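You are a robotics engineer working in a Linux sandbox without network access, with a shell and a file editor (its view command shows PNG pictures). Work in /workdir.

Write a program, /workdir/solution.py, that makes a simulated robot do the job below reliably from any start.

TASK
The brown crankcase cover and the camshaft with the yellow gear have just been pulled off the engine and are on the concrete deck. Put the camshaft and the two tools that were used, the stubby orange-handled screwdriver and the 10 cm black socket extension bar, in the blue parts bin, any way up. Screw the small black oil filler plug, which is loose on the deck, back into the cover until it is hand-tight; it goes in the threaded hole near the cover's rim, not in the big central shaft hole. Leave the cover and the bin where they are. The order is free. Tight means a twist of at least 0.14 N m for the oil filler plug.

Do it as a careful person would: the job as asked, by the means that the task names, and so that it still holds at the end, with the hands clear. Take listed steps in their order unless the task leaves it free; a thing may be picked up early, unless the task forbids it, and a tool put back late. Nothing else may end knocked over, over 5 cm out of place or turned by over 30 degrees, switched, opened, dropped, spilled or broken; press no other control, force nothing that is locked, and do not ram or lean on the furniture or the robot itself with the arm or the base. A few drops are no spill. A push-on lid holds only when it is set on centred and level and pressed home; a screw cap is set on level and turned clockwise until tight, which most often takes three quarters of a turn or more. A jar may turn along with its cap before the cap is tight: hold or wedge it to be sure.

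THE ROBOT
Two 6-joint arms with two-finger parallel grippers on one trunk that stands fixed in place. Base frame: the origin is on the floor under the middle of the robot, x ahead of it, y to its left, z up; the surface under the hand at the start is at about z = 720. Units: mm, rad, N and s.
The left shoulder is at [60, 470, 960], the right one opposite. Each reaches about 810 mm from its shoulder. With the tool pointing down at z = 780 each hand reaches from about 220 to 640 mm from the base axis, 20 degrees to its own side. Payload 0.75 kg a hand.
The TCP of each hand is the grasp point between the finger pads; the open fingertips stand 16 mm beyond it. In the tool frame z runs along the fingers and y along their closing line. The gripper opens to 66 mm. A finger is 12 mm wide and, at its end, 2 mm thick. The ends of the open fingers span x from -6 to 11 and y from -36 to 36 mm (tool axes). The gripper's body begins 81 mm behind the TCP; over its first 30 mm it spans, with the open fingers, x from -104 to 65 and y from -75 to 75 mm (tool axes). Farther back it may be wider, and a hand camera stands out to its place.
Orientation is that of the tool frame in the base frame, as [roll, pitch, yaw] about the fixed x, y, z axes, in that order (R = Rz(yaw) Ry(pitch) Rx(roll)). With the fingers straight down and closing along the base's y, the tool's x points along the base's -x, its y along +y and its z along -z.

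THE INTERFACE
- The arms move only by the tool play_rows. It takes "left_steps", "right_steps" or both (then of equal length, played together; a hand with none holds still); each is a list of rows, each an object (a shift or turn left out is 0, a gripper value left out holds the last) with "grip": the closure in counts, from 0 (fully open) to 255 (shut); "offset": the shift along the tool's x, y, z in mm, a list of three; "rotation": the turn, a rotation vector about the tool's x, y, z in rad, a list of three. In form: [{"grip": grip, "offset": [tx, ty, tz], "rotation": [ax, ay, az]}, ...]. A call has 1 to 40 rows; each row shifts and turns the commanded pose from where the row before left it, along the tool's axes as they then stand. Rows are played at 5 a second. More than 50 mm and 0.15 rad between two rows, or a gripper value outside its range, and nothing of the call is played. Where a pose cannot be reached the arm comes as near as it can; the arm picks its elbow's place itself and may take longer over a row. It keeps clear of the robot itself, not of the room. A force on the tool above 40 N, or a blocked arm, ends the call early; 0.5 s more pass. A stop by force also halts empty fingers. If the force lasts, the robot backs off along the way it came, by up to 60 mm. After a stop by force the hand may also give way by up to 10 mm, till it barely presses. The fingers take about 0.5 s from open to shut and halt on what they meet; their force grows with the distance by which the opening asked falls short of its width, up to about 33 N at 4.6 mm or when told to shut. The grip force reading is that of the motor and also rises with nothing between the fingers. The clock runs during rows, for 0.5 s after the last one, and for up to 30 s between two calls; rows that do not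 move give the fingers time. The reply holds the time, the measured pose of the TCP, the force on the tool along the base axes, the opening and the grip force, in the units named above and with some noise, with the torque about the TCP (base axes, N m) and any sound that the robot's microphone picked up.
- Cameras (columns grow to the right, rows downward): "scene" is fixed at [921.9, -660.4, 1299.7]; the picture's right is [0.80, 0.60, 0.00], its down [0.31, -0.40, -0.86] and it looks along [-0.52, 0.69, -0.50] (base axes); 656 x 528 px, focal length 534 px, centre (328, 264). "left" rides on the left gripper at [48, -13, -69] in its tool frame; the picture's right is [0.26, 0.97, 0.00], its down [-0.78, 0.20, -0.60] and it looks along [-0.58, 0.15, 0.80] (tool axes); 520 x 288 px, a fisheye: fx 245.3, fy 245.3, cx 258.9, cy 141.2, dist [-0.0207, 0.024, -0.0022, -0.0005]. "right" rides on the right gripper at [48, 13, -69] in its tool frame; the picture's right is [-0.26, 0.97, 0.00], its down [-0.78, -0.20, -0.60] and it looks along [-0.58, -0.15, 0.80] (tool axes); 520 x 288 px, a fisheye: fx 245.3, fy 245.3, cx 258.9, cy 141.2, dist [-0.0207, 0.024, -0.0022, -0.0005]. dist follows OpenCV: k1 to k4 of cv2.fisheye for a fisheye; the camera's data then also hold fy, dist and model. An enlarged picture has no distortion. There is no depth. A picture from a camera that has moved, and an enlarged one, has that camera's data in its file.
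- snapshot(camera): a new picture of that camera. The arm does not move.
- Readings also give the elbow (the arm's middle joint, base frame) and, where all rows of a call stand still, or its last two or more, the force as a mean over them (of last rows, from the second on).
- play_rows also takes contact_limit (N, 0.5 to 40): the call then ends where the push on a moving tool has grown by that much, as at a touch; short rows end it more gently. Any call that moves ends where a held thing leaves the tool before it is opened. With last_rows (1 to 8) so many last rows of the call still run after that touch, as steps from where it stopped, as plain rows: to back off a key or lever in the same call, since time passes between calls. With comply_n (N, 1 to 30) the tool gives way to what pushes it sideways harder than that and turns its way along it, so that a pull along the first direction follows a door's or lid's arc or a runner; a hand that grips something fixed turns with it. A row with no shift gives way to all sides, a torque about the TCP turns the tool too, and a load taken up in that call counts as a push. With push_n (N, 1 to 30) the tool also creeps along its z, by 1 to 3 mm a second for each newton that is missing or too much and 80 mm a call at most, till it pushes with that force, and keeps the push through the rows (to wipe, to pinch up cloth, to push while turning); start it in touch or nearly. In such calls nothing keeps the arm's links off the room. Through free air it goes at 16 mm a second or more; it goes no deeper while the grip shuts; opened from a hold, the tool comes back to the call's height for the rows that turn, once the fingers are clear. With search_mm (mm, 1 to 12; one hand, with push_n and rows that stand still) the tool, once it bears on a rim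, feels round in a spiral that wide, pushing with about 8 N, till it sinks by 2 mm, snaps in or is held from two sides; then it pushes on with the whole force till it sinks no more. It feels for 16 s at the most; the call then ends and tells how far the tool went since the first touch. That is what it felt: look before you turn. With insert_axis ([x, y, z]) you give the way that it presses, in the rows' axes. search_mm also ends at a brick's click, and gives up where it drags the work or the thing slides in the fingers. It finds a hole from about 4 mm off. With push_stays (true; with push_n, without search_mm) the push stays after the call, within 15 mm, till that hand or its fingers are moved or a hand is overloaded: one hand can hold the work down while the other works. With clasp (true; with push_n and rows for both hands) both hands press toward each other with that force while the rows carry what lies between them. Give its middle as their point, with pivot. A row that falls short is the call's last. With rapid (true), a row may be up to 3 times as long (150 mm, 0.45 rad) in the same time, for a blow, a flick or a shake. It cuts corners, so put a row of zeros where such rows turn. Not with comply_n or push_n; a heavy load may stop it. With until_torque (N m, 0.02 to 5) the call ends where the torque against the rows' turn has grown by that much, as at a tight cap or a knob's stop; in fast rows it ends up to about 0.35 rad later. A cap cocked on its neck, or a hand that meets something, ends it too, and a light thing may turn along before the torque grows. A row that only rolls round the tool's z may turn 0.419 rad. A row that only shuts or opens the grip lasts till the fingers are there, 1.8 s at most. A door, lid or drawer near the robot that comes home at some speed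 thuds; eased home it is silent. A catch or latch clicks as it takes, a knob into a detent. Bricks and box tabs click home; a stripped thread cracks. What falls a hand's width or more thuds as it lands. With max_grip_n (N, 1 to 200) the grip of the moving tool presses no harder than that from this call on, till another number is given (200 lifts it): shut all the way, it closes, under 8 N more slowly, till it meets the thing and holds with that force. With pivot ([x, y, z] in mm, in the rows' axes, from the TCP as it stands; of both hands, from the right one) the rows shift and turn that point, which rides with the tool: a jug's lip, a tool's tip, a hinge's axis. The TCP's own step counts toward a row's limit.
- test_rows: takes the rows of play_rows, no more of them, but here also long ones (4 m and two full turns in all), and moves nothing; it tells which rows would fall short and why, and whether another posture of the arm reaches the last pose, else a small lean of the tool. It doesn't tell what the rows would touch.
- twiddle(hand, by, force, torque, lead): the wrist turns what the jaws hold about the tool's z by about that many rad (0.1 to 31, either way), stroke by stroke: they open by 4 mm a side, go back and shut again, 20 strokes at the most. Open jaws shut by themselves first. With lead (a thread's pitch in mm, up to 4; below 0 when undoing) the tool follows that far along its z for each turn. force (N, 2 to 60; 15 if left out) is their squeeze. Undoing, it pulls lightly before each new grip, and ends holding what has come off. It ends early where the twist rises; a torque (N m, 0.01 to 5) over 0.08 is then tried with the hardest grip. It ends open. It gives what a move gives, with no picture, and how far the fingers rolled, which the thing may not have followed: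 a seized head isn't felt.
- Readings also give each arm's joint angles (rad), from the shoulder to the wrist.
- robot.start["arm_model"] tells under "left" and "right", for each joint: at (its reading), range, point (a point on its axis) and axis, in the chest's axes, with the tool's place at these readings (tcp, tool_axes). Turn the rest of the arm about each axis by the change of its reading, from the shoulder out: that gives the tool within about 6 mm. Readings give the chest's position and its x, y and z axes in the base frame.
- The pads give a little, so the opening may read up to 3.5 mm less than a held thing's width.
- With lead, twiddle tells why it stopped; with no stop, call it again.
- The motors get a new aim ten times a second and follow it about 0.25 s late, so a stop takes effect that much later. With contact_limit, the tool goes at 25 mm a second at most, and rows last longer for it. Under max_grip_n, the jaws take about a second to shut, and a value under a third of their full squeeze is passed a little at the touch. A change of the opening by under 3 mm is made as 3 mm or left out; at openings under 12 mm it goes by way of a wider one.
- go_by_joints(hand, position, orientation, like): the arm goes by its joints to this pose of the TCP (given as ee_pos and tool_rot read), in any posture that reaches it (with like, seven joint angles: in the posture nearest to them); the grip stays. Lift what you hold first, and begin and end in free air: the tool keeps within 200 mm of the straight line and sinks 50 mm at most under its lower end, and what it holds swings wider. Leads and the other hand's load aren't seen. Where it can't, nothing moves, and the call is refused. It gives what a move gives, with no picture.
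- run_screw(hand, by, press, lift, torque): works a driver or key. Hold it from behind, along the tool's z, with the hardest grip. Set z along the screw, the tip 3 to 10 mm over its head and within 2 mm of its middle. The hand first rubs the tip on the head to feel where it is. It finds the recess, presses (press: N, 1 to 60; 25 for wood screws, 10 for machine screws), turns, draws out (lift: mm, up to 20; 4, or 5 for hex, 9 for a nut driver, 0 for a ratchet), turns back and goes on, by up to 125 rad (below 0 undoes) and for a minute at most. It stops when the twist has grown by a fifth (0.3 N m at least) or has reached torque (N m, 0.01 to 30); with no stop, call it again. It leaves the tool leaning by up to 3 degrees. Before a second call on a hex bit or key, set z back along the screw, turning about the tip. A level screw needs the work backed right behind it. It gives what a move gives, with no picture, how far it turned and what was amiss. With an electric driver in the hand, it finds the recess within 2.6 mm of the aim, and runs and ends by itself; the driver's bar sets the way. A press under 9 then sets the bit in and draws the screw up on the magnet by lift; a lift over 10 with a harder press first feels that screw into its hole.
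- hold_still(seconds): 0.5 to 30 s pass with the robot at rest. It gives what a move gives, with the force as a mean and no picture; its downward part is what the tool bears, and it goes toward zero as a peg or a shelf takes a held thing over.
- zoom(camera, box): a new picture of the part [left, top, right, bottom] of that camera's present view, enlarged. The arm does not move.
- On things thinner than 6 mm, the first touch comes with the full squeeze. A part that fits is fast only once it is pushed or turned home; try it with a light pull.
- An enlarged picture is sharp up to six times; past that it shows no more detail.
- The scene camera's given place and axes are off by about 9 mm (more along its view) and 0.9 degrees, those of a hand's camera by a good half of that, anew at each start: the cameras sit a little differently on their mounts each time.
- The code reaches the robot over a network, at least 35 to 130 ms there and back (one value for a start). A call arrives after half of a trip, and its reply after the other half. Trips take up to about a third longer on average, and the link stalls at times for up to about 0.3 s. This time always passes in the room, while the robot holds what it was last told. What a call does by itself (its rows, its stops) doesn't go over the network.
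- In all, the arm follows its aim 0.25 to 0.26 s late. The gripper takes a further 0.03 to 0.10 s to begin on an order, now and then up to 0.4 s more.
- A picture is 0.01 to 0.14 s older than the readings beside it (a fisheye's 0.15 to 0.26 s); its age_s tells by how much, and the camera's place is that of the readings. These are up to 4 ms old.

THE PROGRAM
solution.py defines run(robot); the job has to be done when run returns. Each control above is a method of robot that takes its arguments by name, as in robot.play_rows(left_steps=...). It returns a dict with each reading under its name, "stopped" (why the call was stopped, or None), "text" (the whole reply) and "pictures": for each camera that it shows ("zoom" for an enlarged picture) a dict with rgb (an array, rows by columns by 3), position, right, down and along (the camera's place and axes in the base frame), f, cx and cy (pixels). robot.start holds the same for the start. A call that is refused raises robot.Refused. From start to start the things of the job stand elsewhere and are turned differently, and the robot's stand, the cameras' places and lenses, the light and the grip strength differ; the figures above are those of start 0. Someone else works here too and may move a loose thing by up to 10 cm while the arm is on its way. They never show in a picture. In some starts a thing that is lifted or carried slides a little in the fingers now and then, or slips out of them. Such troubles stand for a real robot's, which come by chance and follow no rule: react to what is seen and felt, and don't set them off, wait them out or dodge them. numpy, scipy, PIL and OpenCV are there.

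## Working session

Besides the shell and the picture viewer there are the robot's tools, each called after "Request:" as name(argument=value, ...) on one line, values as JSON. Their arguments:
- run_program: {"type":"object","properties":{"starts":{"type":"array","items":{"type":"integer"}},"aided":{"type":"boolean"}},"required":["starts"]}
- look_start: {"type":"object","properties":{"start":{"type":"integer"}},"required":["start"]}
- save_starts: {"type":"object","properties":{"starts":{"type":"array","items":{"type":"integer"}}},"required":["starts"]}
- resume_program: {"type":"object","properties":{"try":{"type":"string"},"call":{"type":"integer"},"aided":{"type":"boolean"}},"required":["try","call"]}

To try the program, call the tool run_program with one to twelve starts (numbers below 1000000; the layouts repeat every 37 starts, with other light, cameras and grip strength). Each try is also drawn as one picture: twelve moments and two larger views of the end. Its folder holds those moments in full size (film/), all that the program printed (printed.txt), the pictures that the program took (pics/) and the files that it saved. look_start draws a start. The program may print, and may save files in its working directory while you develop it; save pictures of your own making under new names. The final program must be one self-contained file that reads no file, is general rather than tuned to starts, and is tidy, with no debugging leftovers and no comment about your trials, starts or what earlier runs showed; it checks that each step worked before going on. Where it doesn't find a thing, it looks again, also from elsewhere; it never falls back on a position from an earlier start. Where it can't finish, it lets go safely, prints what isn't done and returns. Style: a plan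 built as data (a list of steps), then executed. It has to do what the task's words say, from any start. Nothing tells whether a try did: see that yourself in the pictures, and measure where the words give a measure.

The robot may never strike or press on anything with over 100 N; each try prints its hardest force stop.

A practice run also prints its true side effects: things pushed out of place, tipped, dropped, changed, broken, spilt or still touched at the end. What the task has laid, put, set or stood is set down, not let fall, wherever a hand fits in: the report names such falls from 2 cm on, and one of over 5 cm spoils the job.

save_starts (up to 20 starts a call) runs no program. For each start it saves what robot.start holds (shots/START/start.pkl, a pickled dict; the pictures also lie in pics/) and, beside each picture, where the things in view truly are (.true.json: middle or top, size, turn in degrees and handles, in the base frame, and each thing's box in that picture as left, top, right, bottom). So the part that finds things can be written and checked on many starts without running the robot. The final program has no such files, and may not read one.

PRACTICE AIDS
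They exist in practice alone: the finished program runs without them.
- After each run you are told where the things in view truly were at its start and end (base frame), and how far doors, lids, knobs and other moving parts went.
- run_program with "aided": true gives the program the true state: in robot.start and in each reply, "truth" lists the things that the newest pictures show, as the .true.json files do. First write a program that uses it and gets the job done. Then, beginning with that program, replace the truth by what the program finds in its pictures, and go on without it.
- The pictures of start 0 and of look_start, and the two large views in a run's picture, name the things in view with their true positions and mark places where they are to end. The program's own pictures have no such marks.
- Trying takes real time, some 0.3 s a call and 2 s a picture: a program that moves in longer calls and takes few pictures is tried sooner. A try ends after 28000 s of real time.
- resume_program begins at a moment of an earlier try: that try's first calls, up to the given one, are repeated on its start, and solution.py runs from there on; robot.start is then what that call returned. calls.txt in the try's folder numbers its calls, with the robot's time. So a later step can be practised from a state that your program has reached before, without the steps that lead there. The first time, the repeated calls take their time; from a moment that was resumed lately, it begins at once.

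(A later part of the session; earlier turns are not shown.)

```bash
cd /workdir && cat src/a_geom.py src/b_arm.py
```

```text
import contextlib
import copy
import functools
import itertools
from collections import namedtuple

import cv2
import numpy as np
from scipy.spatial import ConvexHull
from scipy.spatial.transform import Rotation

DECK = 720.0
UP = np.array([0.0, 0.0, 1.0])
FINGERS_DOWN = np.diag([-1.0, 1.0, -1.0])
HANDS = ("left", "right")


class Trouble(Exception):
    """A step did not work out."""


# ---------------------------------------------------------------- geometry

def turn(vector):
    return cv2.Rodrigues(np.asarray(vector, float))[0]


def turn_vector(matrix):
    return Rotation.from_matrix(matrix).as_rotvec()


def yaw_turn(angle):
    return turn([0.0, 0.0, angle])


def unit(vector):
    vector = np.asarray(vector, float)
    return vector / np.linalg.norm(vector, axis=-1, keepdims=True)


def cross(a, b):
    return np.array([a[1] * b[2] - a[2] * b[1], a[2] * b[0] - a[0] * b[2], a[0] * b[1] - a[1] * b[0]])


def level(angle):
    return np.array([np.cos(angle), np.sin(angle), 0.0])


def heading(vector):
    return float(np.arctan2(vector[1], vector[0]))


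def wrap(angle, period=2 * np.pi):
    return (angle + period / 2) % period - period / 2


class Pose:
    """A place p and axes R (as columns)."""

    def __init__(self, p, R=np.eye(3)):
        self.p, self.R = np.array(p, float), np.array(R, float)

    def __matmul__(self, other):
        return Pose(self.p + self.R @ other.p, self.R @ other.R)

    def __call__(self, points):
        return np.asarray(points, float) @ self.R.T + self.p

    def inverse(self):
        return Pose(-self.R.T @ self.p, self.R.T)

    def shifted(self, shift):
        return Pose(self.p + shift, self.R)

    def turned(self, vector, about):
        matrix = turn(vector)
        return Pose(about + matrix @ (self.p - about), matrix @ self.R)

    def nudged(self, step):
        return self @ Pose(step[:3], turn(step[3:]))

    def toward(self, other, share):
        return Pose(self.p + share * (other.p - self.p),
                    self.R @ turn(share * turn_vector(self.R.T @ other.R)))

    def gap(self, other):
        return (np.linalg.norm(other.p - self.p),
                np.linalg.norm(turn_vector(self.R.T @ other.R)))


def pointing_down(position, yaw=0.0, lean=0.0, lean_to=0.0):
    """Tool pose facing yaw, with the fingertips leaning out toward lean_to."""
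    tilt = turn(lean * cross(level(lean_to), UP))
    return Pose(position, tilt @ yaw_turn(yaw) @ FINGERS_DOWN)


class Chain:
    """Kinematics of one arm."""

    JOINTS = [0, 1, 3, 4, 5, 6]

    def __init__(self, start, hand):
        model = start["arm_model"][hand]
        chest = Pose(start["chest position"], np.transpose(start["chest axes"]))
        self.zero = np.array(model["at"])[self.JOINTS]
        self.limits = np.array(model["range"])[self.JOINTS]
        self.points = chest(np.array(model["point"])[self.JOINTS])
        self.axes = unit(np.array(model["axis"])[self.JOINTS] @ chest.R.T)
        tool_axes = Rotation.from_matrix(np.transpose(model["tool_axes"])).as_matrix()
        self.tool = chest @ Pose(model["tcp"], tool_axes)
        self.shoulder = self.points[1]

    def links(self, q):
        """Tool pose, and a point on and the direction of each joint's axis."""
        R, t, points, axes = np.eye(3), np.zeros(3), [], []
        for point, axis, angle in zip(self.points, self.axes, q - self.zero):
            points.append(R @ point + t)
            axes.append(R @ axis)
            R = R @ turn(axis * angle)
            t = points[-1] - R @ point
        return Pose(t, R) @ self.tool, np.array(points), np.array(axes)

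    def forward(self, q):
        return self.links(q)[0]

    def inverse(self, goal, q):
        """Joint angles near q that give the goal, and the miss in mm."""
        for _ in range(40):
            pose, points, axes = self.links(q)
            error = np.r_[goal.p - pose.p, 200 * turn_vector(goal.R @ pose.R.T)]
            if np.linalg.norm(error) < 0.02:
                break
            J = np.vstack([np.cross(axes, pose.p - points).T, 200 * axes.T])
            step = np.linalg.solve(J.T @ J + 4 * np.eye(6), J.T @ error)
            q = q + step * min(1.0, 0.4 / np.abs(step).max())
        return q, np.linalg.norm(error)


# ---------------------------------------------------------------- cameras

class View:
    """An enlarged (undistorted) picture with its camera's pose."""

    def __init__(self, picture, hand=None, q=None):
        self.rgb, self.hand, self.q = picture["rgb"], hand, q
        axes = np.c_[picture["right"], picture["down"], picture["along"]]
        self.read_pose = Pose(picture["position"], Rotation.from_matrix(axes).as_matrix())
        self.pose = self.read_pose
        self.f = picture["f"]
        self.centre = np.array([picture["cx"], picture["cy"]]) - 0.5
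        self.clear = np.ones(self.rgb.shape[:2], np.uint8)
        self.tints = {}

    def project(self, points):
        local = (np.asarray(points, float) - self.pose.p) @ self.pose.R
        return local[..., :2] / np.maximum(local[..., 2:], 1e-2) * self.f + self.centre

    def directions(self, pixels):
        flat = (np.asarray(pixels, float) - self.centre) / self.f
        return np.concatenate([flat, np.ones(flat.shape[:-1] + (1,))], -1)

    def on_plane(self, pixels, z):
        rays = self.directions(pixels) @ self.pose.R.T
        return self.pose.p + rays * (z - self.pose.p[2]) / np.minimum(rays[..., 2:], -1e-3)

    def sample(self, image, points, method=cv2.INTER_LINEAR, outside=0):
        pixels = np.clip(self.project(points), -1e4, 1e4).astype(np.float32)
        return cv2.remap(image, pixels[..., 0], pixels[..., 1], method, borderValue=outside)


def plane_grid(low, high, step, z):
    x, y = np.meshgrid(np.arange(low[0], high[0], step), np.arange(low[1], high[1], step))
    return np.dstack([x, y, np.full(x.shape, z)])


# ---------------------------------------------------------------- calibration

def deck_marks(view):
    """Specks of the deck in a view: their pixels, places and descriptors."""
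    height = view.pose.p[2] - DECK
    middle = view.pose.p + 0.6 * height * view.pose.R[:, 2]
    grid = plane_grid(middle - 1.3 * height, middle + 1.3 * height, 0.9, DECK)
    grey = cv2.cvtColor(view.rgb, cv2.COLOR_RGB2GRAY)
    saturation = cv2.cvtColor(view.rgb, cv2.COLOR_RGB2HSV)[..., 1]
    plain = (grey > 0.5 * np.percentile(grey, 70)) & (saturation < np.median(saturation) + 45)
    plain = cv2.morphologyEx(plain.astype(np.uint8), cv2.MORPH_CLOSE, np.ones((5, 5)))
    plain = cv2.erode(plain, np.ones((9, 9)), borderValue=0)
    mask = view.sample(plain, grid, cv2.INTER_NEAREST)
    image = view.sample(grey.astype(np.float32), grid, cv2.INTER_CUBIC) * mask
    weight = cv2.GaussianBlur(mask.astype(np.float32), (0, 0), 11)
    ground = cv2.GaussianBlur(image, (0, 0), 11) / np.maximum(weight, 1e-3)
    specks = np.clip(128 + 900.0 * mask * (image / np.maximum(ground, 1) - 1), 0, 255)
    finder = cv2.SIFT_create(1500, contrastThreshold=0.02)
    keys, descriptors = finder.detectAndCompute(specks.astype(np.uint8), mask)
    if len(keys) < 20:
        return None
    places = grid[0, 0] + 0.9 * np.array([key.pt + (0.0,) for key in keys]) - [0.22, 0.22, 0]
    return view.project(places), places[:, :2], descriptors


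def common_marks(first, second):
    """Pixels of the same specks in two views."""
    found = cv2.BFMatcher().knnMatch(first[2], second[2], k=2)
    pairs = np.array([(a.queryIdx, a.trainIdx) for a, b in found
                      if a.distance < 0.8 * b.distance], int).reshape(-1, 2)
    pairs = pairs[np.linalg.norm(first[1][pairs[:, 0]] - second[1][pairs[:, 1]], axis=1) < 130]
    if len(pairs) < 16:
        return None
    _, fits = cv2.findHomography(first[1][pairs[:, 0]], second[1][pairs[:, 1]], cv2.RANSAC, 1.3)
    if fits is None or fits.sum() < 16:
        return None
    pairs = pairs[fits[:, 0] > 0]
    pairs = pairs[::max(1, len(pairs) // 50)]
    return first[0][pairs[:, 0]], second[0][pairs[:, 1]]


ERROR_SPREAD = np.r_[0.010, 0.006, 0.006, 0.06, 0.06, 0.04,   # joint offsets
                     5.0, 5.0, 1.5, 0.005, 0.005,             # shift and tilt of the arm's foot
                     5.0, 5.0, 5.0, 0.007, 0.007, 0.007]      # the camera's mount


def true_foot(chain, errors):
    """The rigid shift by which an arm's foot differs from the model."""
    return Pose(errors[6:9]).turned([errors[9], errors[10], 0.0], chain.shoulder)


def true_camera(chain, errors, view):
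    tool = true_foot(chain, errors) @ chain.forward(view.q + errors[:6])
    return (tool @ chain.forward(view.q).inverse() @ view.read_pose).nudged(errors[11:])


def calibrate(chains, views):
    """Errors of each arm under which all views agree on the deck; the views get their true poses."""
    marks = [deck_marks(view) for view in views]
    links = []
    for i, j in itertools.combinations(range(len(views)), 2):
        if marks[i] and marks[j] and views[i].pose.gap(views[j].pose)[0] < 520:
            shared = common_marks(marks[i], marks[j])
            if shared:
                links.append((i, j, views[i].directions(shared[0]), views[j].directions(shared[1])))
    if not links:
        raise Trouble("the deck's texture could not be followed from view to view")
    owner = [np.concatenate([[link[k]] * len(link[2]) for link in links]) for k in (0, 1)]
    rays = [np.concatenate([link[k] for link in links]) for k in (2, 3)]
    count = len(ERROR_SPREAD)
    spread = np.r_[ERROR_SPREAD, ERROR_SPREAD, ([0.25] * 3 + [0.001] * 3) * len(views)]
    x = np.zeros(len(spread))

    def camera(view, values):
        return true_camera(chains[view.hand], values[:count], view).nudged(values[count:])

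    def ground(pose, directions):
        along = directions @ pose.R.T
        return pose.p[:2] + along[:, :2] * (DECK - pose.p[2]) / along[:, 2:]

    columns = [np.r_[count * HANDS.index(view.hand) + np.arange(count), 2 * count + 6 * n + np.arange(6)]
               for n, view in enumerate(views)]
    for tolerance in (30, 10, 3, 1, 0.6, 0.6, 0.6):
        misses, J = np.zeros((len(owner[0]), 2)), np.zeros((len(owner[0]), 2, len(x)))
        for n, (view, own) in enumerate(zip(views, columns)):
            values = (x * spread)[own]
            poses = [camera(view, values + step) for step in np.diag(1e-3 * spread[own])]
            for side, sign in ((0, 1), (1, -1)):
                seen = owner[side] == n
                places = ground(camera(view, values), rays[side][seen])
                misses[seen] += sign * places
                for column, pose in zip(own, poses):
                    J[seen, :, column] += sign * (ground(pose, rays[side][seen]) - places) / 1e-3
        weights = 1 / (0.6 * np.sqrt(1 + (misses ** 2).sum(1) / tolerance ** 2))
        J = (J * weights[:, None, None]).reshape(-1, len(x))
        x -= np.linalg.solve(J.T @ J + np.eye(len(x)), J.T @ (misses * weights[:, None]).ravel() + x)
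    for view, own in zip(views, columns):
        view.pose = camera(view, (x * spread)[own])
    return dict(zip(HANDS, (x * spread)[:2 * count].reshape(2, -1)))


# ---------------------------------------------------------------- arms

WIDE_BOX = [80, 0, 440, 150]
FULL_OPENING = 66.0
JOINT_PACE = np.array([0.045, 0.045, 0.06, 0.09, 0.09, 0.12])
SETTLING = np.diag([1, 1, 0.6, 70, 70, 40])
SHOULDER_JOINT, ROLL_JOINT = np.eye(6)[[1, 5]]
PLATE_FRONT, PLATE_HEIGHTS = 182.0, (880.0, 912.0)


def joint_line(start, end):
    return np.linspace(start, end, int(np.abs((end - start) / JOINT_PACE).max()) + 2)[1:]


class Arm:
    """One arm, moved in calibrated coordinates with its joints' friction allowed for."""

    def __init__(self, cell, hand):
        self.cell, self.robot, self.hand = cell, cell.robot, hand
        self.side = 1 if hand == "left" else -1
        self.chain = Chain(cell.robot.start, hand)
        self.errors = np.zeros(len(ERROR_SPREAD))
        self.lens = cell.robot.start["pictures"][hand]
        axes = np.c_[self.lens["right"], self.lens["down"], self.lens["along"]]
        self.mount = self.read_pose().inverse() @ Pose(self.lens["position"], axes)
        self.drift, self.stickiness = np.zeros(6), np.ones(6)
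        self.aim, self.adrift = self.q, True
        self.least_bend = 0.6
        self.load = self.held = None

    def reading(self, name):
        return self.cell.state[f"{self.hand}_{name}"]

    def read_pose(self):
        return Pose(self.reading("ee_pos"), Rotation.from_euler("xyz", self.reading("tool_rot")).as_matrix())

    @property
    def q(self):
        """Joint angles, refined by the tool's pose, which is read more finely."""
        return self.chain.inverse(self.read_pose(), np.array(self.reading("joint angles"))[Chain.JOINTS])[0]

    @property
    def shoulder(self):
        return self.chain.shoulder + self.errors[6:9]

    @property
    def pose(self):
        return self.tool_at(self.q)

    @property
    def twist(self):
        """Torque against a clockwise roll of the hand."""
        return -np.dot(self.reading("moment"), self.pose.R[:, 2])

    @property
    def opening(self):
        return self.reading("grip_width")

    def tool_at(self, q):
        return true_foot(self.chain, self.errors) @ self.chain.forward(q + self.errors[:6])

    def camera_at(self, tool):
        return (tool @ self.mount).nudged(self.errors[11:])

    def bearing(self, point):
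        return heading(point - self.shoulder)

    def joints_for(self, goal, near=None, extra=0.0):
        """Joint readings that put the tool at the goal with the elbow bent this much extra, or None."""
        if near is None:
            out = self.bearing(goal.p)
            roll = wrap(heading(goal.R[:, 1]) - np.pi / 2 - out)
            near = np.array([-self.side * out, 0.4, 1.3, 0.0, 1.2, self.side * roll])
        goal = true_foot(self.chain, self.errors).inverse() @ goal
        q, miss = self.chain.inverse(goal, near + self.errors[:6])
        q, spare = q - self.errors[:6], 0.036 + 0.06 * extra
        inside = np.all((q > self.chain.limits[:, 0] + spare) & (q < self.chain.limits[:, 1] - spare))
        return q if miss < 0.1 and inside and q[2] > self.least_bend + extra and q[4] > 3 * spare else None

    def reach(self, goal, near=None, extra=0.0):
        q = self.joints_for(goal, near, extra)
        if q is None:
            raise Trouble(f"the {self.hand} arm cannot reach {goal.p.round()}")
        return q

    def band(self, q):
        """Middle and half width of the range in which a joint's aim leaves it at rest."""
        wrist = self.chain.links(q)[1][4]
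        stretch = np.linalg.norm((wrist - self.chain.shoulder)[:2]) / 100 - 4.5
        middle = np.array([0.5, -21.5 - 5.6 * stretch, -6, 0, 0, 1])
        half = np.array([2.5, 18 + 2 * stretch, 6, 2, 3.5, 3])
        return 1e-3 * middle + self.drift, 1e-3 * half * self.stickiness

    def aim_for(self, q, slack):
        """The aim that holds the joints at q; slack is -1 or 1 for a joint that moves."""
        middle, half = self.band(q)
        return q + middle + half * slack

    def learn(self, slack):
        """Correct the band from how far the joints that have just moved trail their aim."""
        middle, half = self.band(self.q)
        surprise = np.where(np.abs(slack) == 1, np.clip(self.aim - self.q - middle - half * slack, -0.01, 0.01), 0)
        self.drift += 0.4 * surprise
        self.stickiness = np.clip(self.stickiness * (1 + 0.15 * slack * surprise / half), 0.4, 2.5)

    def jump(self, q):
        """Go by the joints, through free air; this also ties the robot's commanded pose to the aim."""
        self.aim = self.aim_for(q, np.clip((q - self.q) / 0.02, -1, 1))
        pose = self.chain.forward(self.aim)
        self.adrift = bool(self.cell.call("go_by_joints", hand=self.hand, position=pose.p.tolist(),
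                                          orientation=Rotation.from_matrix(pose.R).as_euler("xyz").tolist(),
                                          like=np.insert(self.aim, 2, 0.0).tolist()))

    def play(self, aims):
        """Play rows that lead through the given joint aims; tells why they were stopped."""
        rows, last = [], self.chain.forward(self.aim)
        for aim in aims:
            start, end = last, self.chain.forward(aim)
            shift, angle = start.gap(end)
            parts = int(max(shift / 45, angle / 0.14)) + 1
            for k in range(parts):
                pose = start.toward(end, (k + 1) / parts)
                step = last.inverse() @ pose
                rows.append({"offset": step.p.tolist(), "rotation": turn_vector(step.R).tolist()})
                last = pose
        self.aim = aims[-1]
        for first in range(0, len(rows), 40):
            stopped = self.cell.call("play_rows", **{f"{self.hand}_steps": rows[first:first + 40]})
            if stopped:
                self.aim, self.adrift = self.q, True
                return stopped
        return None

    def lead(self, path, free=True):
        """Lead the joints along a path of joint angles; free tells that nothing is touched."""
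        q, aims = self.q, []
        middle, half = self.band(q)
        slack = np.clip((self.aim - q - middle) / half, -1, 1)
        for ahead in path:
            slack, q = np.clip(slack + (ahead - q) / 0.0015, -1, 1), ahead
            aims.append(self.aim_for(q, slack))
        stopped = self.play(aims + aims[-1:])
        if stopped:
            if self.q[2] < self.least_bend + 0.4:   # in a stretched arm, friction alone can read as a hard push
                self.least_bend = min(self.least_bend + 0.08, 0.84)
            raise Trouble(f"the {self.hand} arm was stopped: {stopped}")
        if free:
            self.learn(slack * (np.abs(path[-1] - path[max(-len(path), -4)]) > 0.005))

    def line(self, q, goals, pace):
        """Joint angles from q along straight lines through the goals, pace mm apart."""
        path, last = [q], self.tool_at(q)
        for goal in goals:
            shift, angle = last.gap(goal)
            parts = int(max(shift, 200 * angle) / pace) + 1
            for k in range(parts):
                path.append(self.reach(last.toward(goal, (k + 1) / parts), path[-1], extra=-0.3))
            last = goal
        return path[1:]

    def follow(self, goals, pace=20.0, free=True):
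        self.lead(self.line(self.q, goals, pace), free)

    def ways_up(self, q):
        """Paths that raise the hand from q, straight up or by the shoulder; the first one stays put."""
        ways = [[q]]
        for angle, height in ((0.15, 60), (0.3, 130), (0.5, 200)):
            if q[1] - angle > self.chain.limits[1, 0] + 0.07:
                ways.append([q, *joint_line(q, q - angle * SHOULDER_JOINT)])
            with contextlib.suppress(Trouble):
                ways.append([q, *self.line(q, [self.tool_at(q).shifted(height * UP)], 20.0)])
        return ways

    def bear_down(self, share):
        """Take the strain off the joints, so that they do not creep, but for a light push down by the shoulder."""
        self.play([self.aim_for(self.q, share * SHOULDER_JOINT)] * 2)

    def settle(self, goal, tolerance=1.0, tip=(0, 0, 0), tries=4):
        """Work a point of the tool onto its goal, moving as few joints as will do."""
        for _ in range(tries):
            pose, (_, points, axes) = self.pose, self.chain.links(self.q + self.errors[:6])
            error = SETTLING @ np.r_[goal(tip) - pose(tip), turn_vector(goal.R @ pose.R.T)]
            if np.linalg.norm(error) < tolerance:
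                return
            J = SETTLING @ np.vstack([np.cross(axes, pose(tip) - points).T, axes.T])
            options = []
            for moving in itertools.product((0.0, 1.0), repeat=6):
                step = np.linalg.lstsq(J * moving, error, rcond=None)[0] * moving
                jitter = 0.0017 * np.linalg.norm(J * moving)
                options.append((np.hypot(np.linalg.norm(J @ step - error), jitter) + 20 * np.abs(step).max(), step))
            step = min(options[1:], key=lambda option: option[0])[1]
            middle, half = self.band(self.q)
            way = np.sign(step)
            lag = np.maximum(way * (self.aim - self.q - middle), 0.8 * half)
            self.play([np.where(way == 0, self.aim, self.q + step + middle + way * lag)] * 2)

    def grip(self, opening, force=200):
        closure = int(round(255 * (1 - opening / FULL_OPENING)))
        self.cell.call("play_rows", **{f"{self.hand}_steps": [{"grip": closure}]}, max_grip_n=force)

    def in_the_way(self, with_load=True):
        """The parts, in the tool frame, that block the camera's view."""
        return fingers(self.opening) + [self.held(part) for part in (self.load.body if self.load and with_load else [])]

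    def visible(self, groups):
        """For each group of points in the tool frame, the share that the camera sees."""
        view = View(self.lens)
        view.pose = self.camera_at(Pose([0, 0, 0]))
        return view.sample(1 - draw_parts(view, self.in_the_way()), groups, cv2.INTER_NEAREST).mean(1)

    def look(self, target=None, radius=0.0, at_load=False):
        """A wide view, or an enlarged one of a ball round the target."""
        box = WIDE_BOX
        if target is not None:
            local = self.camera_at(self.pose).inverse()(target)
            angle = np.arctan2(np.hypot(*local[:2]), local[2])
            middle = self.lens["f"] * angle * unit(local[:2]) + [self.lens["cx"], self.lens["cy"]]
            half = max(self.lens["f"] * np.arctan(radius / np.linalg.norm(local)), 35)
            size = self.lens["rgb"].shape[1::-1]
            box = np.r_[np.clip(middle - half, 0, np.subtract(size, 20)), np.clip(middle + half, 20, size)]
        reply = self.robot.zoom(camera=self.hand, box=[int(edge) for edge in box])
        view = View(reply["pictures"]["zoom"], self.hand, self.q)
        view.pose = true_camera(self.chain, self.errors, view)
        hidden = draw_parts(view, map(self.pose, self.in_the_way(not at_load)))
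        pixels = np.dstack(np.indices(hidden.shape)[::-1])
        for z in PLATE_HEIGHTS:
            hidden |= (view.pose.p[2] > z) & (view.on_plane(pixels, z)[..., 0] < PLATE_FRONT)
        view.clear = 1 - cv2.dilate(hidden, np.ones((5, 5)))
        return view
```

```bash
cd /workdir && cat src/e_space.py src/f_cell.py src/h_run.py
```

```text
# ---------------------------------------------------------------- room to move

FINGER_END = 16.0
PAD_MIDDLE = 2.5
WRIST_BEHIND, FOREARM, LOWEST_ELBOW, STRAIGHT_ELBOW = 200.0, 300.0, (300.0, 60.0), 0.2
LEAST_ROOM, GOOD_ROOM, AMPLE_ROOM = 4.5, 8.0, 20.0
LONGEST_FALL = 43.0
NOTHING = np.zeros((0, 3))
CHANCE = np.random.default_rng(0)
BIN_AREA, BIN_INSIDE = (45.0, 90.0), (68.0, 110.0)
PLATE = block((-200, PLATE_FRONT), (-600, 600), PLATE_HEIGHTS)
HAND_BODY = [block((-21, 21), (-76, 76), (-72, -101)), block((20, 65), (-26, 26), (-70, -96)),
             np.array([(x, y, z) for x, z in ((-104, -95), (-113, -118), (-76, -138), (-68, -112)) for y in (-26, 26)]),
             block((-72, 20), (-24, 24), (-120, -136)), block((-36, 22), (-24, 24), (-100, -135)),
             rod(38, -130, -235)]

# Where a thing is to be set down: the spot, the half sizes of the area round it (in the spot's
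# axes), the best place in it, whether it must stand, and the thing that takes it or else the
# outline on the deck that it must stay within.
Site = namedtuple("Site", "spot half best upright holder outline", defaults=(False, None, None))
Move = namedtuple("Move", "cost arm grasp place")


def skin(parts, step=10.0):
    """Points spread over the surfaces of convex parts."""
    points = []
    for part in parts:
        for corners in part[ConvexHull(part).simplices]:
            n = int(np.linalg.norm(corners - np.roll(corners, 1, 0), axis=1).max() / step) + 1
            points.append(np.array([(i, j, n - i - j) for i in range(n + 1) for j in range(n + 1 - i)]) @ corners / n)
    points = np.vstack([part for part in parts if len(part) < 20] + points)
    return points[np.unique((points / step).round(), axis=0, return_index=True)[1]]


@functools.cache
def hand_skin(opening):
    return np.vstack([skin(fingers(opening), 8.0), skin(HAND_BODY)])


class Space:
    """The deck and the bodies on it, each taken as a column that reaches down to the deck."""

    def __init__(self, parts):
        self.columns = [(np.unique(ConvexHull(part[:, :2]).equations.round(3), axis=0), part.min(0), part.max(0))
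                        for part in parts]

    def margins(self, points, limit):
        """For each column near the points, how far they are beside it and above it."""
        low, high = points.min(0) - limit, points.max(0) + limit
        for sides, first, last in self.columns:
            if (first[:2] < high[:2]).all() and (last > low).all():
                yield (sides[:, :2] @ points[:, :2].T + sides[:, 2:]).max(0), points[:, 2] - last[2]

    def gaps(self, points, limit=AMPLE_ROOM):
        gaps = np.full(len(points), limit)
        for beside, above in self.margins(points, limit):
            gaps = np.minimum(gaps, np.maximum(beside, above))
        return gaps

    def hand_gaps(self, tool, opening, load=NOTHING, landing=AMPLE_ROOM):
        """Gaps round the hand and its load (points in the tool frame).

        The fingertips and the load have landing added to their height over the deck.
        """
        own = hand_skin(round(opening))
        points = tool(np.vstack([own, load]))
        height = points[:, 2] - DECK + landing
        height[:len(own)] -= landing * (own[:, 2] < -15)
        return np.minimum(self.gaps(points), height)

    def lift_needed(self, points):
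        """How far the points have to be raised to be well clear of every column."""
        return max([0.0] + [np.max(GOOD_ROOM - above - 9 * np.maximum(beside - GOOD_ROOM, 0))
                            for beside, above in self.margins(points, AMPLE_ROOM)])


def crowding(gaps):
    """A smooth cost of narrow gaps."""
    return (5 * np.log1p(np.sum(np.exp((5 - gaps) / 2) - np.exp((5 - AMPLE_ROOM) / 2)))
            + 0.5 * np.maximum(6 - gaps, 0).sum())


def strain(arm, tool, rise=0.0):
    """Cost of a pose and the way up from it: it grows steeply near the ends of the arm's reach."""
    wrist = tool.p - WRIST_BEHIND * tool.R[:, 2] - arm.shoulder
    reach = max(np.linalg.norm(wrist), np.linalg.norm(wrist + rise * UP))
    from_elbow = np.hypot(max(np.hypot(*wrist[:2]) - LOWEST_ELBOW[0], 0), min(wrist[2] - LOWEST_ELBOW[1], 0))
    beyond = max(reach - 2 * FOREARM * np.cos((arm.least_bend - STRAIGHT_ELBOW) / 2), from_elbow - FOREARM + 3) + 2
    roll = abs(wrap(heading(tool.R[:, 1]) - np.pi / 2 - heading(wrist)))
    return (0.002 * max(reach - 550, 0) ** 2 + 0.6 * max(beyond, 0) ** 1.5 + 0.1 * max(230 - reach, 0)
            + 12 * (1 + tool.R[2, 2]) + 100 * max(roll - 2.7, 0) ** 2)


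def optimise(cost, ranges, rounds):
    """Good points within the ranges, the cheapest first, by evolving a crowd of them."""
    low, high = np.transpose(ranges)
    crowd = sorted(((cost(x), tuple(x)) for x in CHANCE.uniform(low, high, (20 * rounds, len(low)))))
    for size, spread in ((24, 0.15), (10, 0.06), (4, 0.03)):
        for k, (value, x) in enumerate(crowd[:size]):
            step, stride = spread, np.zeros(len(low))
            for _ in range(24 * rounds // size):
                change = step * (high - low) * CHANCE.normal(size=len(low)) * (CHANCE.random(len(low)) < 0.5)
                ahead = np.clip(x + change + stride * CHANCE.normal(1, 1), low, high)
                trial = cost(ahead)
                if trial < value:
                    value, x, stride, step = trial, tuple(ahead), 0.5 * (stride + ahead - x), step * 1.3
                else:
                    stride, step = 0.8 * stride, step * 0.95
            crowd[k] = value, x
        crowd.sort()
    return [np.array(x) for _, x in crowd[:24]]


def grasp_pose(thing, station, spin, lean, flip):
    """Tool pose that closes across the thing's axis at a station, leaning about the closing line."""
    axis = thing.pose.R[:, 2]
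    across = unit(thing.pose.R[:, 1] * (1, 1, 0) if thing.upright else cross(UP, axis))
    y = np.sign(flip) * turn(spin * axis) @ across
    z = turn(lean * y) @ unit(y[2] * y - UP)
    axes = np.c_[cross(y, z), y, z]
    point, ground = thing.pose([0, 0, station]), thing.pose(thing.corners)[:, 2].min()
    slant = 5.5 * abs(axes[2, 0]) + (thing.hold.width / 2 + 5) * abs(y[2])
    beyond = min((point[2] - ground - thing.hold.tips - slant) / -z[2], FINGER_END)
    return Pose(point - axes @ (PAD_MIDDLE, 0, FINGER_END - beyond), axes), beyond


def landing_pose(thing, held, site, x, y, yaw, lean, lean_to):
    """Pose of the held thing as it touches the site."""
    if site.upright or thing.upright:
        axes = thing.pose.R
        sideways = cross(axes[:, 2], UP)
        tilt = np.arctan2(np.linalg.norm(sideways), axes[2, 2])
        axes = yaw_turn(yaw) @ turn(tilt * unit(sideways + 1e-12)) @ axes
    else:
        axes = pointing_down(site.spot.p, yaw, lean, lean_to).R @ held.R
    return thing.set_down(axes, site.spot([x, y, 0]))


def clearing_height(site):
    return BIN_RIM + 15 if site.half == BIN_AREA else 30.0


def plan_move(arm, thing, site, others):
    """The best way for the arm to take the thing (unless it holds it) to the site, or None."""
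    space = Space(others)
    at_grasp = Space(others + [thing.pose(part) for part in thing.body if np.ptp(part[:, 0]) > FULL_OPENING])
    hold, surface = thing.hold, skin(thing.body) if any(site.half) else NOTHING
    rise, width = clearing_height(site), arm.opening if arm.load else hold.width
    stands = site.upright or thing.upright

    def move(values):
        grasp, beyond = (thing.pose @ arm.held.inverse(), 9.0) if arm.load else grasp_pose(thing, *values[5:])
        held = grasp.inverse() @ thing.pose
        landing = landing_pose(thing, held, site, *values[:5])
        place, drop, sink = landing @ held.inverse(), 0.0, 0.0
        if stands:
            gaps = space.hand_gaps(place, width + 12, held(surface))
        else:
            drop = space.lift_needed(np.vstack([place(hand_skin(round(width + 12))), landing(surface)]))
            sink = drop + max(landing(thing.middle)[2] - site.spot.p[2] - thing.rests[-1](thing.middle)[2], 0)
            place, gaps = place.shifted(drop * UP), np.array([AMPLE_ROOM])
        cost = strain(arm, place, rise) + 0.0003 * np.sum((values[:2] - site.best) ** 2)
        cost += 0.1 * (sink + drop) + 0.3 * max(sink - 15, 0) + 0.6 * max(drop - 10, 0)
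        if site.outline is not None:
            cost += sink
            cost += max(0, (site.outline @ [*landing(thing.middle)[:2], 1]).max())
            cost -= 0.15 * space.gaps(landing(surface), 80.0).min()
        if not arm.load:
            gaps = np.r_[gaps, at_grasp.hand_gaps(grasp, width + 18)]
            cost += strain(arm, grasp, 30.0) + 12 * grasp.R[2, 1] ** 2 + 2 * max(4 - beyond, 0)
            cost += 0.002 * (values[5] - np.mean(hold.stretch)) ** 2 + 25 * np.clip(values[7] - hold.lean, 0, 0.4)
        return Move(cost + crowding(gaps), arm, grasp, place), gaps.min() >= LEAST_ROOM and sink < LONGEST_FALL

    out = arm.bearing(site.spot.p)
    ranges = [(-site.half[0], site.half[0]), (-site.half[1], site.half[1]),
              (out - 3.3, out + 3.3), (-0.2, 0.9), (out - 1, out + 1)]
    if not arm.load:
        ranges += [hold.stretch, (-hold.spin, hold.spin), (-0.9, 0.9), (-1, 1)]
    for values in optimise(lambda values: move(values)[0].cost, ranges, 30 if stands else 8 * len(ranges)):
        found, sound = move(values)
        poses = [found.place, found.place.shifted(rise * UP)]
        poses += [] if arm.load else [found.grasp, found.grasp.shifted(30 * UP)]
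        if sound and all(arm.joints_for(pose) is not None for pose in poses):
            return found
    return None


# ---------------------------------------------------------------- the work cell

# Left-hand poses (the right hand mirrors them): x, y, z, yaw, lean, way of the lean.
SURVEY = [(330, 260, 1030, 0, 10, 180), (300, 420, 1000, 80, 8, 0), (430, 400, 970, 35, 14, 90),
          (540, 300, 1000, -10, 18, 0), (500, 190, 990, -60, 12, -90), (400, 190, 960, -110, 12, 120),
          (420, 200, 1010, -20, 15, 150), (320, 220, 980, -150, 10, -30), (350, 380, 1040, -70, 10, -150)]
FURTHER_SURVEY = [(x + 60, y + 30, z - 20, yaw + 25, 22, 20) for x, y, z, yaw, *_ in SURVEY[:5]]
PARKED = (300, 430, 1010, 0, 0, 0)
REGION = np.array([(120, -620), (900, 680)])
IN_HAND = [0.8, 0.6, 4, 0.015, 0.05, 0.02]


def mirrored(arm, x, y, z, yaw, lean, lean_to):
    return pointing_down([x, arm.side * y, z], *np.radians([arm.side * yaw, lean, arm.side * lean_to]))


class Cell:
    """Both arms and what is known of the things."""

    def __init__(self, robot):
        self.robot, self.state = robot, robot.start
        self.arms = [Arm(self, hand) for hand in HANDS]
        self.things = make_things()
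        self.deck = None

    def call(self, name, **arguments):
        self.state = getattr(self.robot, name)(**arguments)
        return self.state["stopped"]

    def rest(self):
        self.call("hold_still", seconds=0.5)

    def bodies(self, *left_out):
        left_out += tuple(arm.load for arm in self.arms)
        return [PLATE] + [thing.pose(part) for thing in self.things.values()
                          if thing.pose and thing not in left_out for part in thing.body]

    def room(self, arm, tools):
        """The narrowest gap round the hand and its load in each of the poses."""
        space = Space(self.bodies())
        load = arm.held(skin(arm.load.body)) if arm.load else NOTHING
        return np.array([space.hand_gaps(tool, arm.opening, load, 0.0).min() for tool in tools])

    def travel(self, arm, goal):
        """Take the hand to the goal by its joints, as high over the things as is needed."""
        if arm.adrift:
            arm.jump(arm.q)
        ways, routes = [arm.ways_up(q) for q in (arm.q, arm.reach(goal))], []
        for out, back in sorted(itertools.product(*ways), key=lambda pair: len(pair[0]) + len(pair[1])):
            path = [*out, *joint_line(out[-1], back[-1]), *back[-2::-1]]
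            tools = [arm.tool_at(q) for q in path]
            gaps = self.room(arm, tools)
            wanted = [gaps[end] - 0.5 + 0.08 * np.array([tool.gap(tools[end])[0] for tool in tools]) for end in (0, -1)]
            routes.append((np.min(gaps - np.minimum(np.minimum(*wanted), 16)), path))
            if routes[-1][0] >= 0:
                break
        arm.lead(max(routes, key=lambda route: route[0])[1][1:])

    def park(self, arm):
        goal = mirrored(arm, *PARKED)
        if arm.pose.gap(goal)[0] > 30:
            self.travel(arm, goal)

    def make_way(self, arm):
        for other in self.arms:
            if other is not arm:
                self.park(other)

    def sweep(self, poses):
        """Wide views of the deck from the empty hands."""
        views, arms = [], [arm for arm in self.arms if not arm.load]
        for pose in poses:
            for arm in arms:
                if arm.pose.p[2] > DECK + 220:
                    arm.jump(arm.reach(mirrored(arm, *pose)))
                else:
                    self.travel(arm, mirrored(arm, *pose))
            self.rest()
            views += [arm.look() for arm in arms]
        return views

    def viewpoints(self, arm, point, radius, distance, count, slant):
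        """Poses that show what lies round the point from above and from different sides."""
        spots = np.array([(48 - ahead * (depth + 69), aside * (depth + 69), depth) for depth in distance + np.arange(0, 81, 40)
                          for ahead in (0.15, 0.3, 0.5) for aside in (-0.7, -0.35, 0, 0.35, 0.7)])
        ring = np.vstack([disc(0.8 * radius, 0), disc(0.4 * radius, 0)])
        worth = 45 * arm.visible(spots[:, None] + ring) - 0.06 * (np.linalg.norm(spots, axis=1) - distance)
        out, eye, options = arm.bearing(point), arm.camera_at(Pose([0, 0, 0])).p, []
        for yaw, lean in itertools.product(np.radians(range(-150, 151, 30)), np.radians(range(0, 60, 8))):
            axes = pointing_down(point, out + yaw, lean, out).R
            for spot, gain in zip(spots, worth):
                tool, ray = Pose(point - axes @ spot, axes), unit(axes @ (eye - spot))
                options.append((strain(arm, tool) + 40 * abs(np.cos(slant) - ray[2]) + 0.5 * abs(yaw) - gain, ray, tool))
        options = sorted(options, key=lambda option: option[0])[:500]
        costs, rays = (np.array([option[k] for option in options]) for k in (0, 1))
        chosen = []
        while len(chosen) < count and costs.min() < 100:
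            best = np.argmin(costs)
            costs[best], (_, ray, tool) = np.inf, options[best]
            if arm.joints_for(tool, extra=0.22) is not None and self.room(arm, [tool])[0] > 15:
                chosen.append(tool)
                costs += 12 * np.exp(-np.sum((rays - ray) ** 2, 1) / 0.12)
        return sorted(chosen, key=lambda tool: np.abs(arm.joints_for(tool) - arm.q).max())

    def views_of(self, arm, point, radius, distance, count, slant=0.0):
        self.make_way(arm)
        views = []
        for tool in self.viewpoints(arm, point, radius, distance, count, slant):
            self.travel(arm, tool)
            self.rest()
            views.append(arm.look(point, radius + 15))
        return views

    def nearest_arm(self, point):
        """The arm that is best placed for a point; one that is at work there is preferred."""
        return min(self.arms, key=lambda arm: np.linalg.norm(arm.shoulder - point) + np.linalg.norm(arm.pose.p - point))

    def recognise(self, thing, views, region=REGION, ground=0.0):
        """Search the views for the thing and keep its pose if it is there; a doubtful find gets a closer look."""
        holders = [self.things[name] for name in ("cover", "bin") if name != thing.name and not ground]
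        taken = [holder.pose(holder.corners) for holder in holders if not holder.lost]
        pose, share = search(views, thing, *region, taken, ground)
        trace("recognise", thing.name, round(share, 2), pose and pose(thing.middle), "ground", ground)
        trust = thing.trust * (0.75 if ground else 1.0)
        if 0.6 * trust < share < trust and not ground:
            centre = pose(thing.middle)
            views = self.views_of(self.nearest_arm(centre), centre, thing.radius + 20, 150, 3, slant=0.45)
            pose, share = search(views, thing, centre[:2] - 40, centre[:2] + 40, taken, ground)
            trace("closer", thing.name, round(share, 2), pose and pose(thing.middle))
        if share >= trust:
            thing.pose, thing.lost = pose, False
        return share >= trust

    def confirm(self, thing, views, layers=None):
        """Refine the thing's pose in the views; tells whether it is still where it was."""
        pose, share = fit_outline(views, layers or thing.layers, thing.pose, ON_DECK, 5)
        shift = np.linalg.norm(pose(thing.middle) - thing.centre)
        trace("confirm", thing.name, round(share, 2), pose(thing.middle) - thing.centre)
        thing.lost = share < 0.8 * thing.trust or shift > 8
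        if not thing.lost:
            thing.pose = pose
        return not thing.lost

    def in_bin(self, thing):
        place = self.things["bin"].pose.inverse()(thing.centre)
        return (np.abs(place[:2]) < BIN_INSIDE).all() and place[2] < BIN_RIM

    def look_in_bin(self, thing):
        tub = self.things["bin"]
        views = self.views_of(self.nearest_arm(tub.centre), tub.pose(BIN_FLOOR * UP), 110, 170, 2)
        return self.recognise(thing, views, [tub.pose.p[:2] - 115, tub.pose.p[:2] + 115], BIN_FLOOR)

    def find(self, thing):
        """Look for a thing that is not where it was: nearby at first, then everywhere."""
        thing.lost, views = True, []
        if thing.pose:
            spot = np.r_[thing.centre[:2], DECK]
            views = self.views_of(self.nearest_arm(spot), spot, 100 + thing.radius, 190, 3, slant=0.45)
            if self.recognise(thing, views, [spot[:2] - 170, spot[:2] + 170]):
                return
        if thing.lying and not self.things["bin"].lost and self.look_in_bin(thing):
            return
        for poses in (SURVEY, FURTHER_SURVEY):
            views += self.sweep(poses)
            if self.recognise(thing, views):
                return
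        raise Trouble(f"the {thing.name} was not found")

    def feel_load(self, arm):
        """Tell whether the hand still holds its load; if not, that is lost somewhere below it."""
        self.rest()
        if arm.load and arm.opening < 2.5:
            thing, arm.load = arm.load, None
            thing.pose, thing.lost = thing.set_down(thing.rests[-1].R, np.r_[arm.pose.p[:2], DECK]), True
        return arm.load is not None

    def check_load(self, arm):
        """Make sure of the load; of one that stands, measure how it sits and tell how far it has slid."""
        thing = arm.load
        if not self.feel_load(arm):
            raise Trouble(f"the {thing.name} is not in the hand")
        if not thing.upright:
            return 0.0
        view = arm.look(arm.pose(arm.held(thing.middle)), thing.radius + 15, at_load=True)
        held, share = fit_held(view, thing, arm.pose, arm.held)
        slid = np.linalg.norm(held(thing.corners) - arm.held(thing.corners), axis=1).max()
        trace("held", thing.name, round(share, 2), "slid", round(slid, 1), "w", arm.opening, held.p)
        if share < 0.45:
            return 0.0
        thing.pose, arm.held = thing.pose @ arm.held.inverse() @ held, held
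        return slid


def fit_held(view, thing, tool, held):
    """The pose in the tool frame of a thing that may have slid down and swung between the pads."""
    down = -(held.R @ thing.pose.R.T)[:, 2]
    pads = Pose([PAD_MIDDLE, 0, 8], turn([0, np.arctan2(down[0], down[2]), 0]))
    local = copy.copy(view)
    local.pose = (tool @ pads).inverse() @ view.pose
    layers = [(colour, [(pads.inverse() @ held)(part) for part in parts]) for colour, parts in thing.layers]
    fits = []
    for swing, slide in itertools.product((0.0, -0.25, 0.25, -0.5, 0.5), (0, 9)):
        slip, share = fit_outline([local], layers, Pose([0, 0, slide], turn([0, swing, 0])), IN_HAND, 6)
        fits.append((share - 0.2 * abs(swing) - 0.005 * slide, pads @ slip @ pads.inverse() @ held))
        if share > 0.85:
            break
    return max(fits, key=lambda fit: fit[0])[::-1]


# ---------------------------------------------------------------- the plan

Step = namedtuple("Step", "aim action arguments", defaults=((),))
PLAN = [
    Step("survey the deck", survey),
    Step("put the extension bar in the bin", put_in_bin, ("bar",)),
    Step("put the screwdriver in the bin", put_in_bin, ("screwdriver",)),
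    Step("put the camshaft in the bin", put_in_bin, ("camshaft",)),
    Step("set the filler plug in its hole", insert_plug),
    Step("screw the filler plug tight", screw_plug),
    Step("move the hands clear", clear_hands),
]
ATTEMPTS = 5


def attempt(cell, action, *arguments):
    """Run an action; gives what went wrong, or None."""
    try:
        action(cell, *arguments)
    except (Trouble, cell.robot.Refused) as trouble:
        return trouble
    return None


def back_off(cell, arm):
    """Draw a low hand straight up, so that what follows starts in free air."""
    loaded = cell.feel_load(arm)
    if arm.pose.p[2] < DECK + 180:
        if not loaded:
            arm.grip(min(arm.opening + 12, FULL_OPENING))
        arm.jump(arm.q)
        ways = [arm.pose.shifted(height * UP) for height in (140, 90, 60, 30)]
        arm.follow([next((way for way in ways if arm.joints_for(way) is not None), drawn_back(arm.pose))], pace=10)


def unload(cell, arm):
    """Set down what the hand still holds: on free deck, or else straight below."""
    if arm.load:
        attempt(cell, put_on_deck, arm, deck_site(cell, Site(arm.pose, (0, 0), (0, 0))))
    if arm.load:
        height = arm.pose(arm.held(arm.load.corners))[:, 2].min() - DECK
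        attempt(cell, lambda _: arm.follow([arm.pose.shifted(-height * UP)], pace=5, free=False))
        arm.load.lost, arm.load = True, None
        attempt(cell, back_off, arm)


def run(robot):
    cell, undone = Cell(robot), []
    for step in PLAN:
        for _ in range(ATTEMPTS):
            trouble = attempt(cell, step.action, *step.arguments)
            if trouble is None:
                print(f"Done: {step.aim}.")
                break
            print(f"Trouble ({step.aim}): {trouble}.")
            for arm in cell.arms:
                attempt(cell, back_off, arm)
        else:
            undone.append(step.aim)
            for arm in cell.arms:
                unload(cell, arm)
            if step.action is survey:
                undone = [step.aim for step in PLAN]
                break
        trace("STEP", step.aim, checkpoint(cell, PLAN.index(step)))
    print("NOT done: " + "; ".join(undone) + "." if undone else "The job is done.")
```

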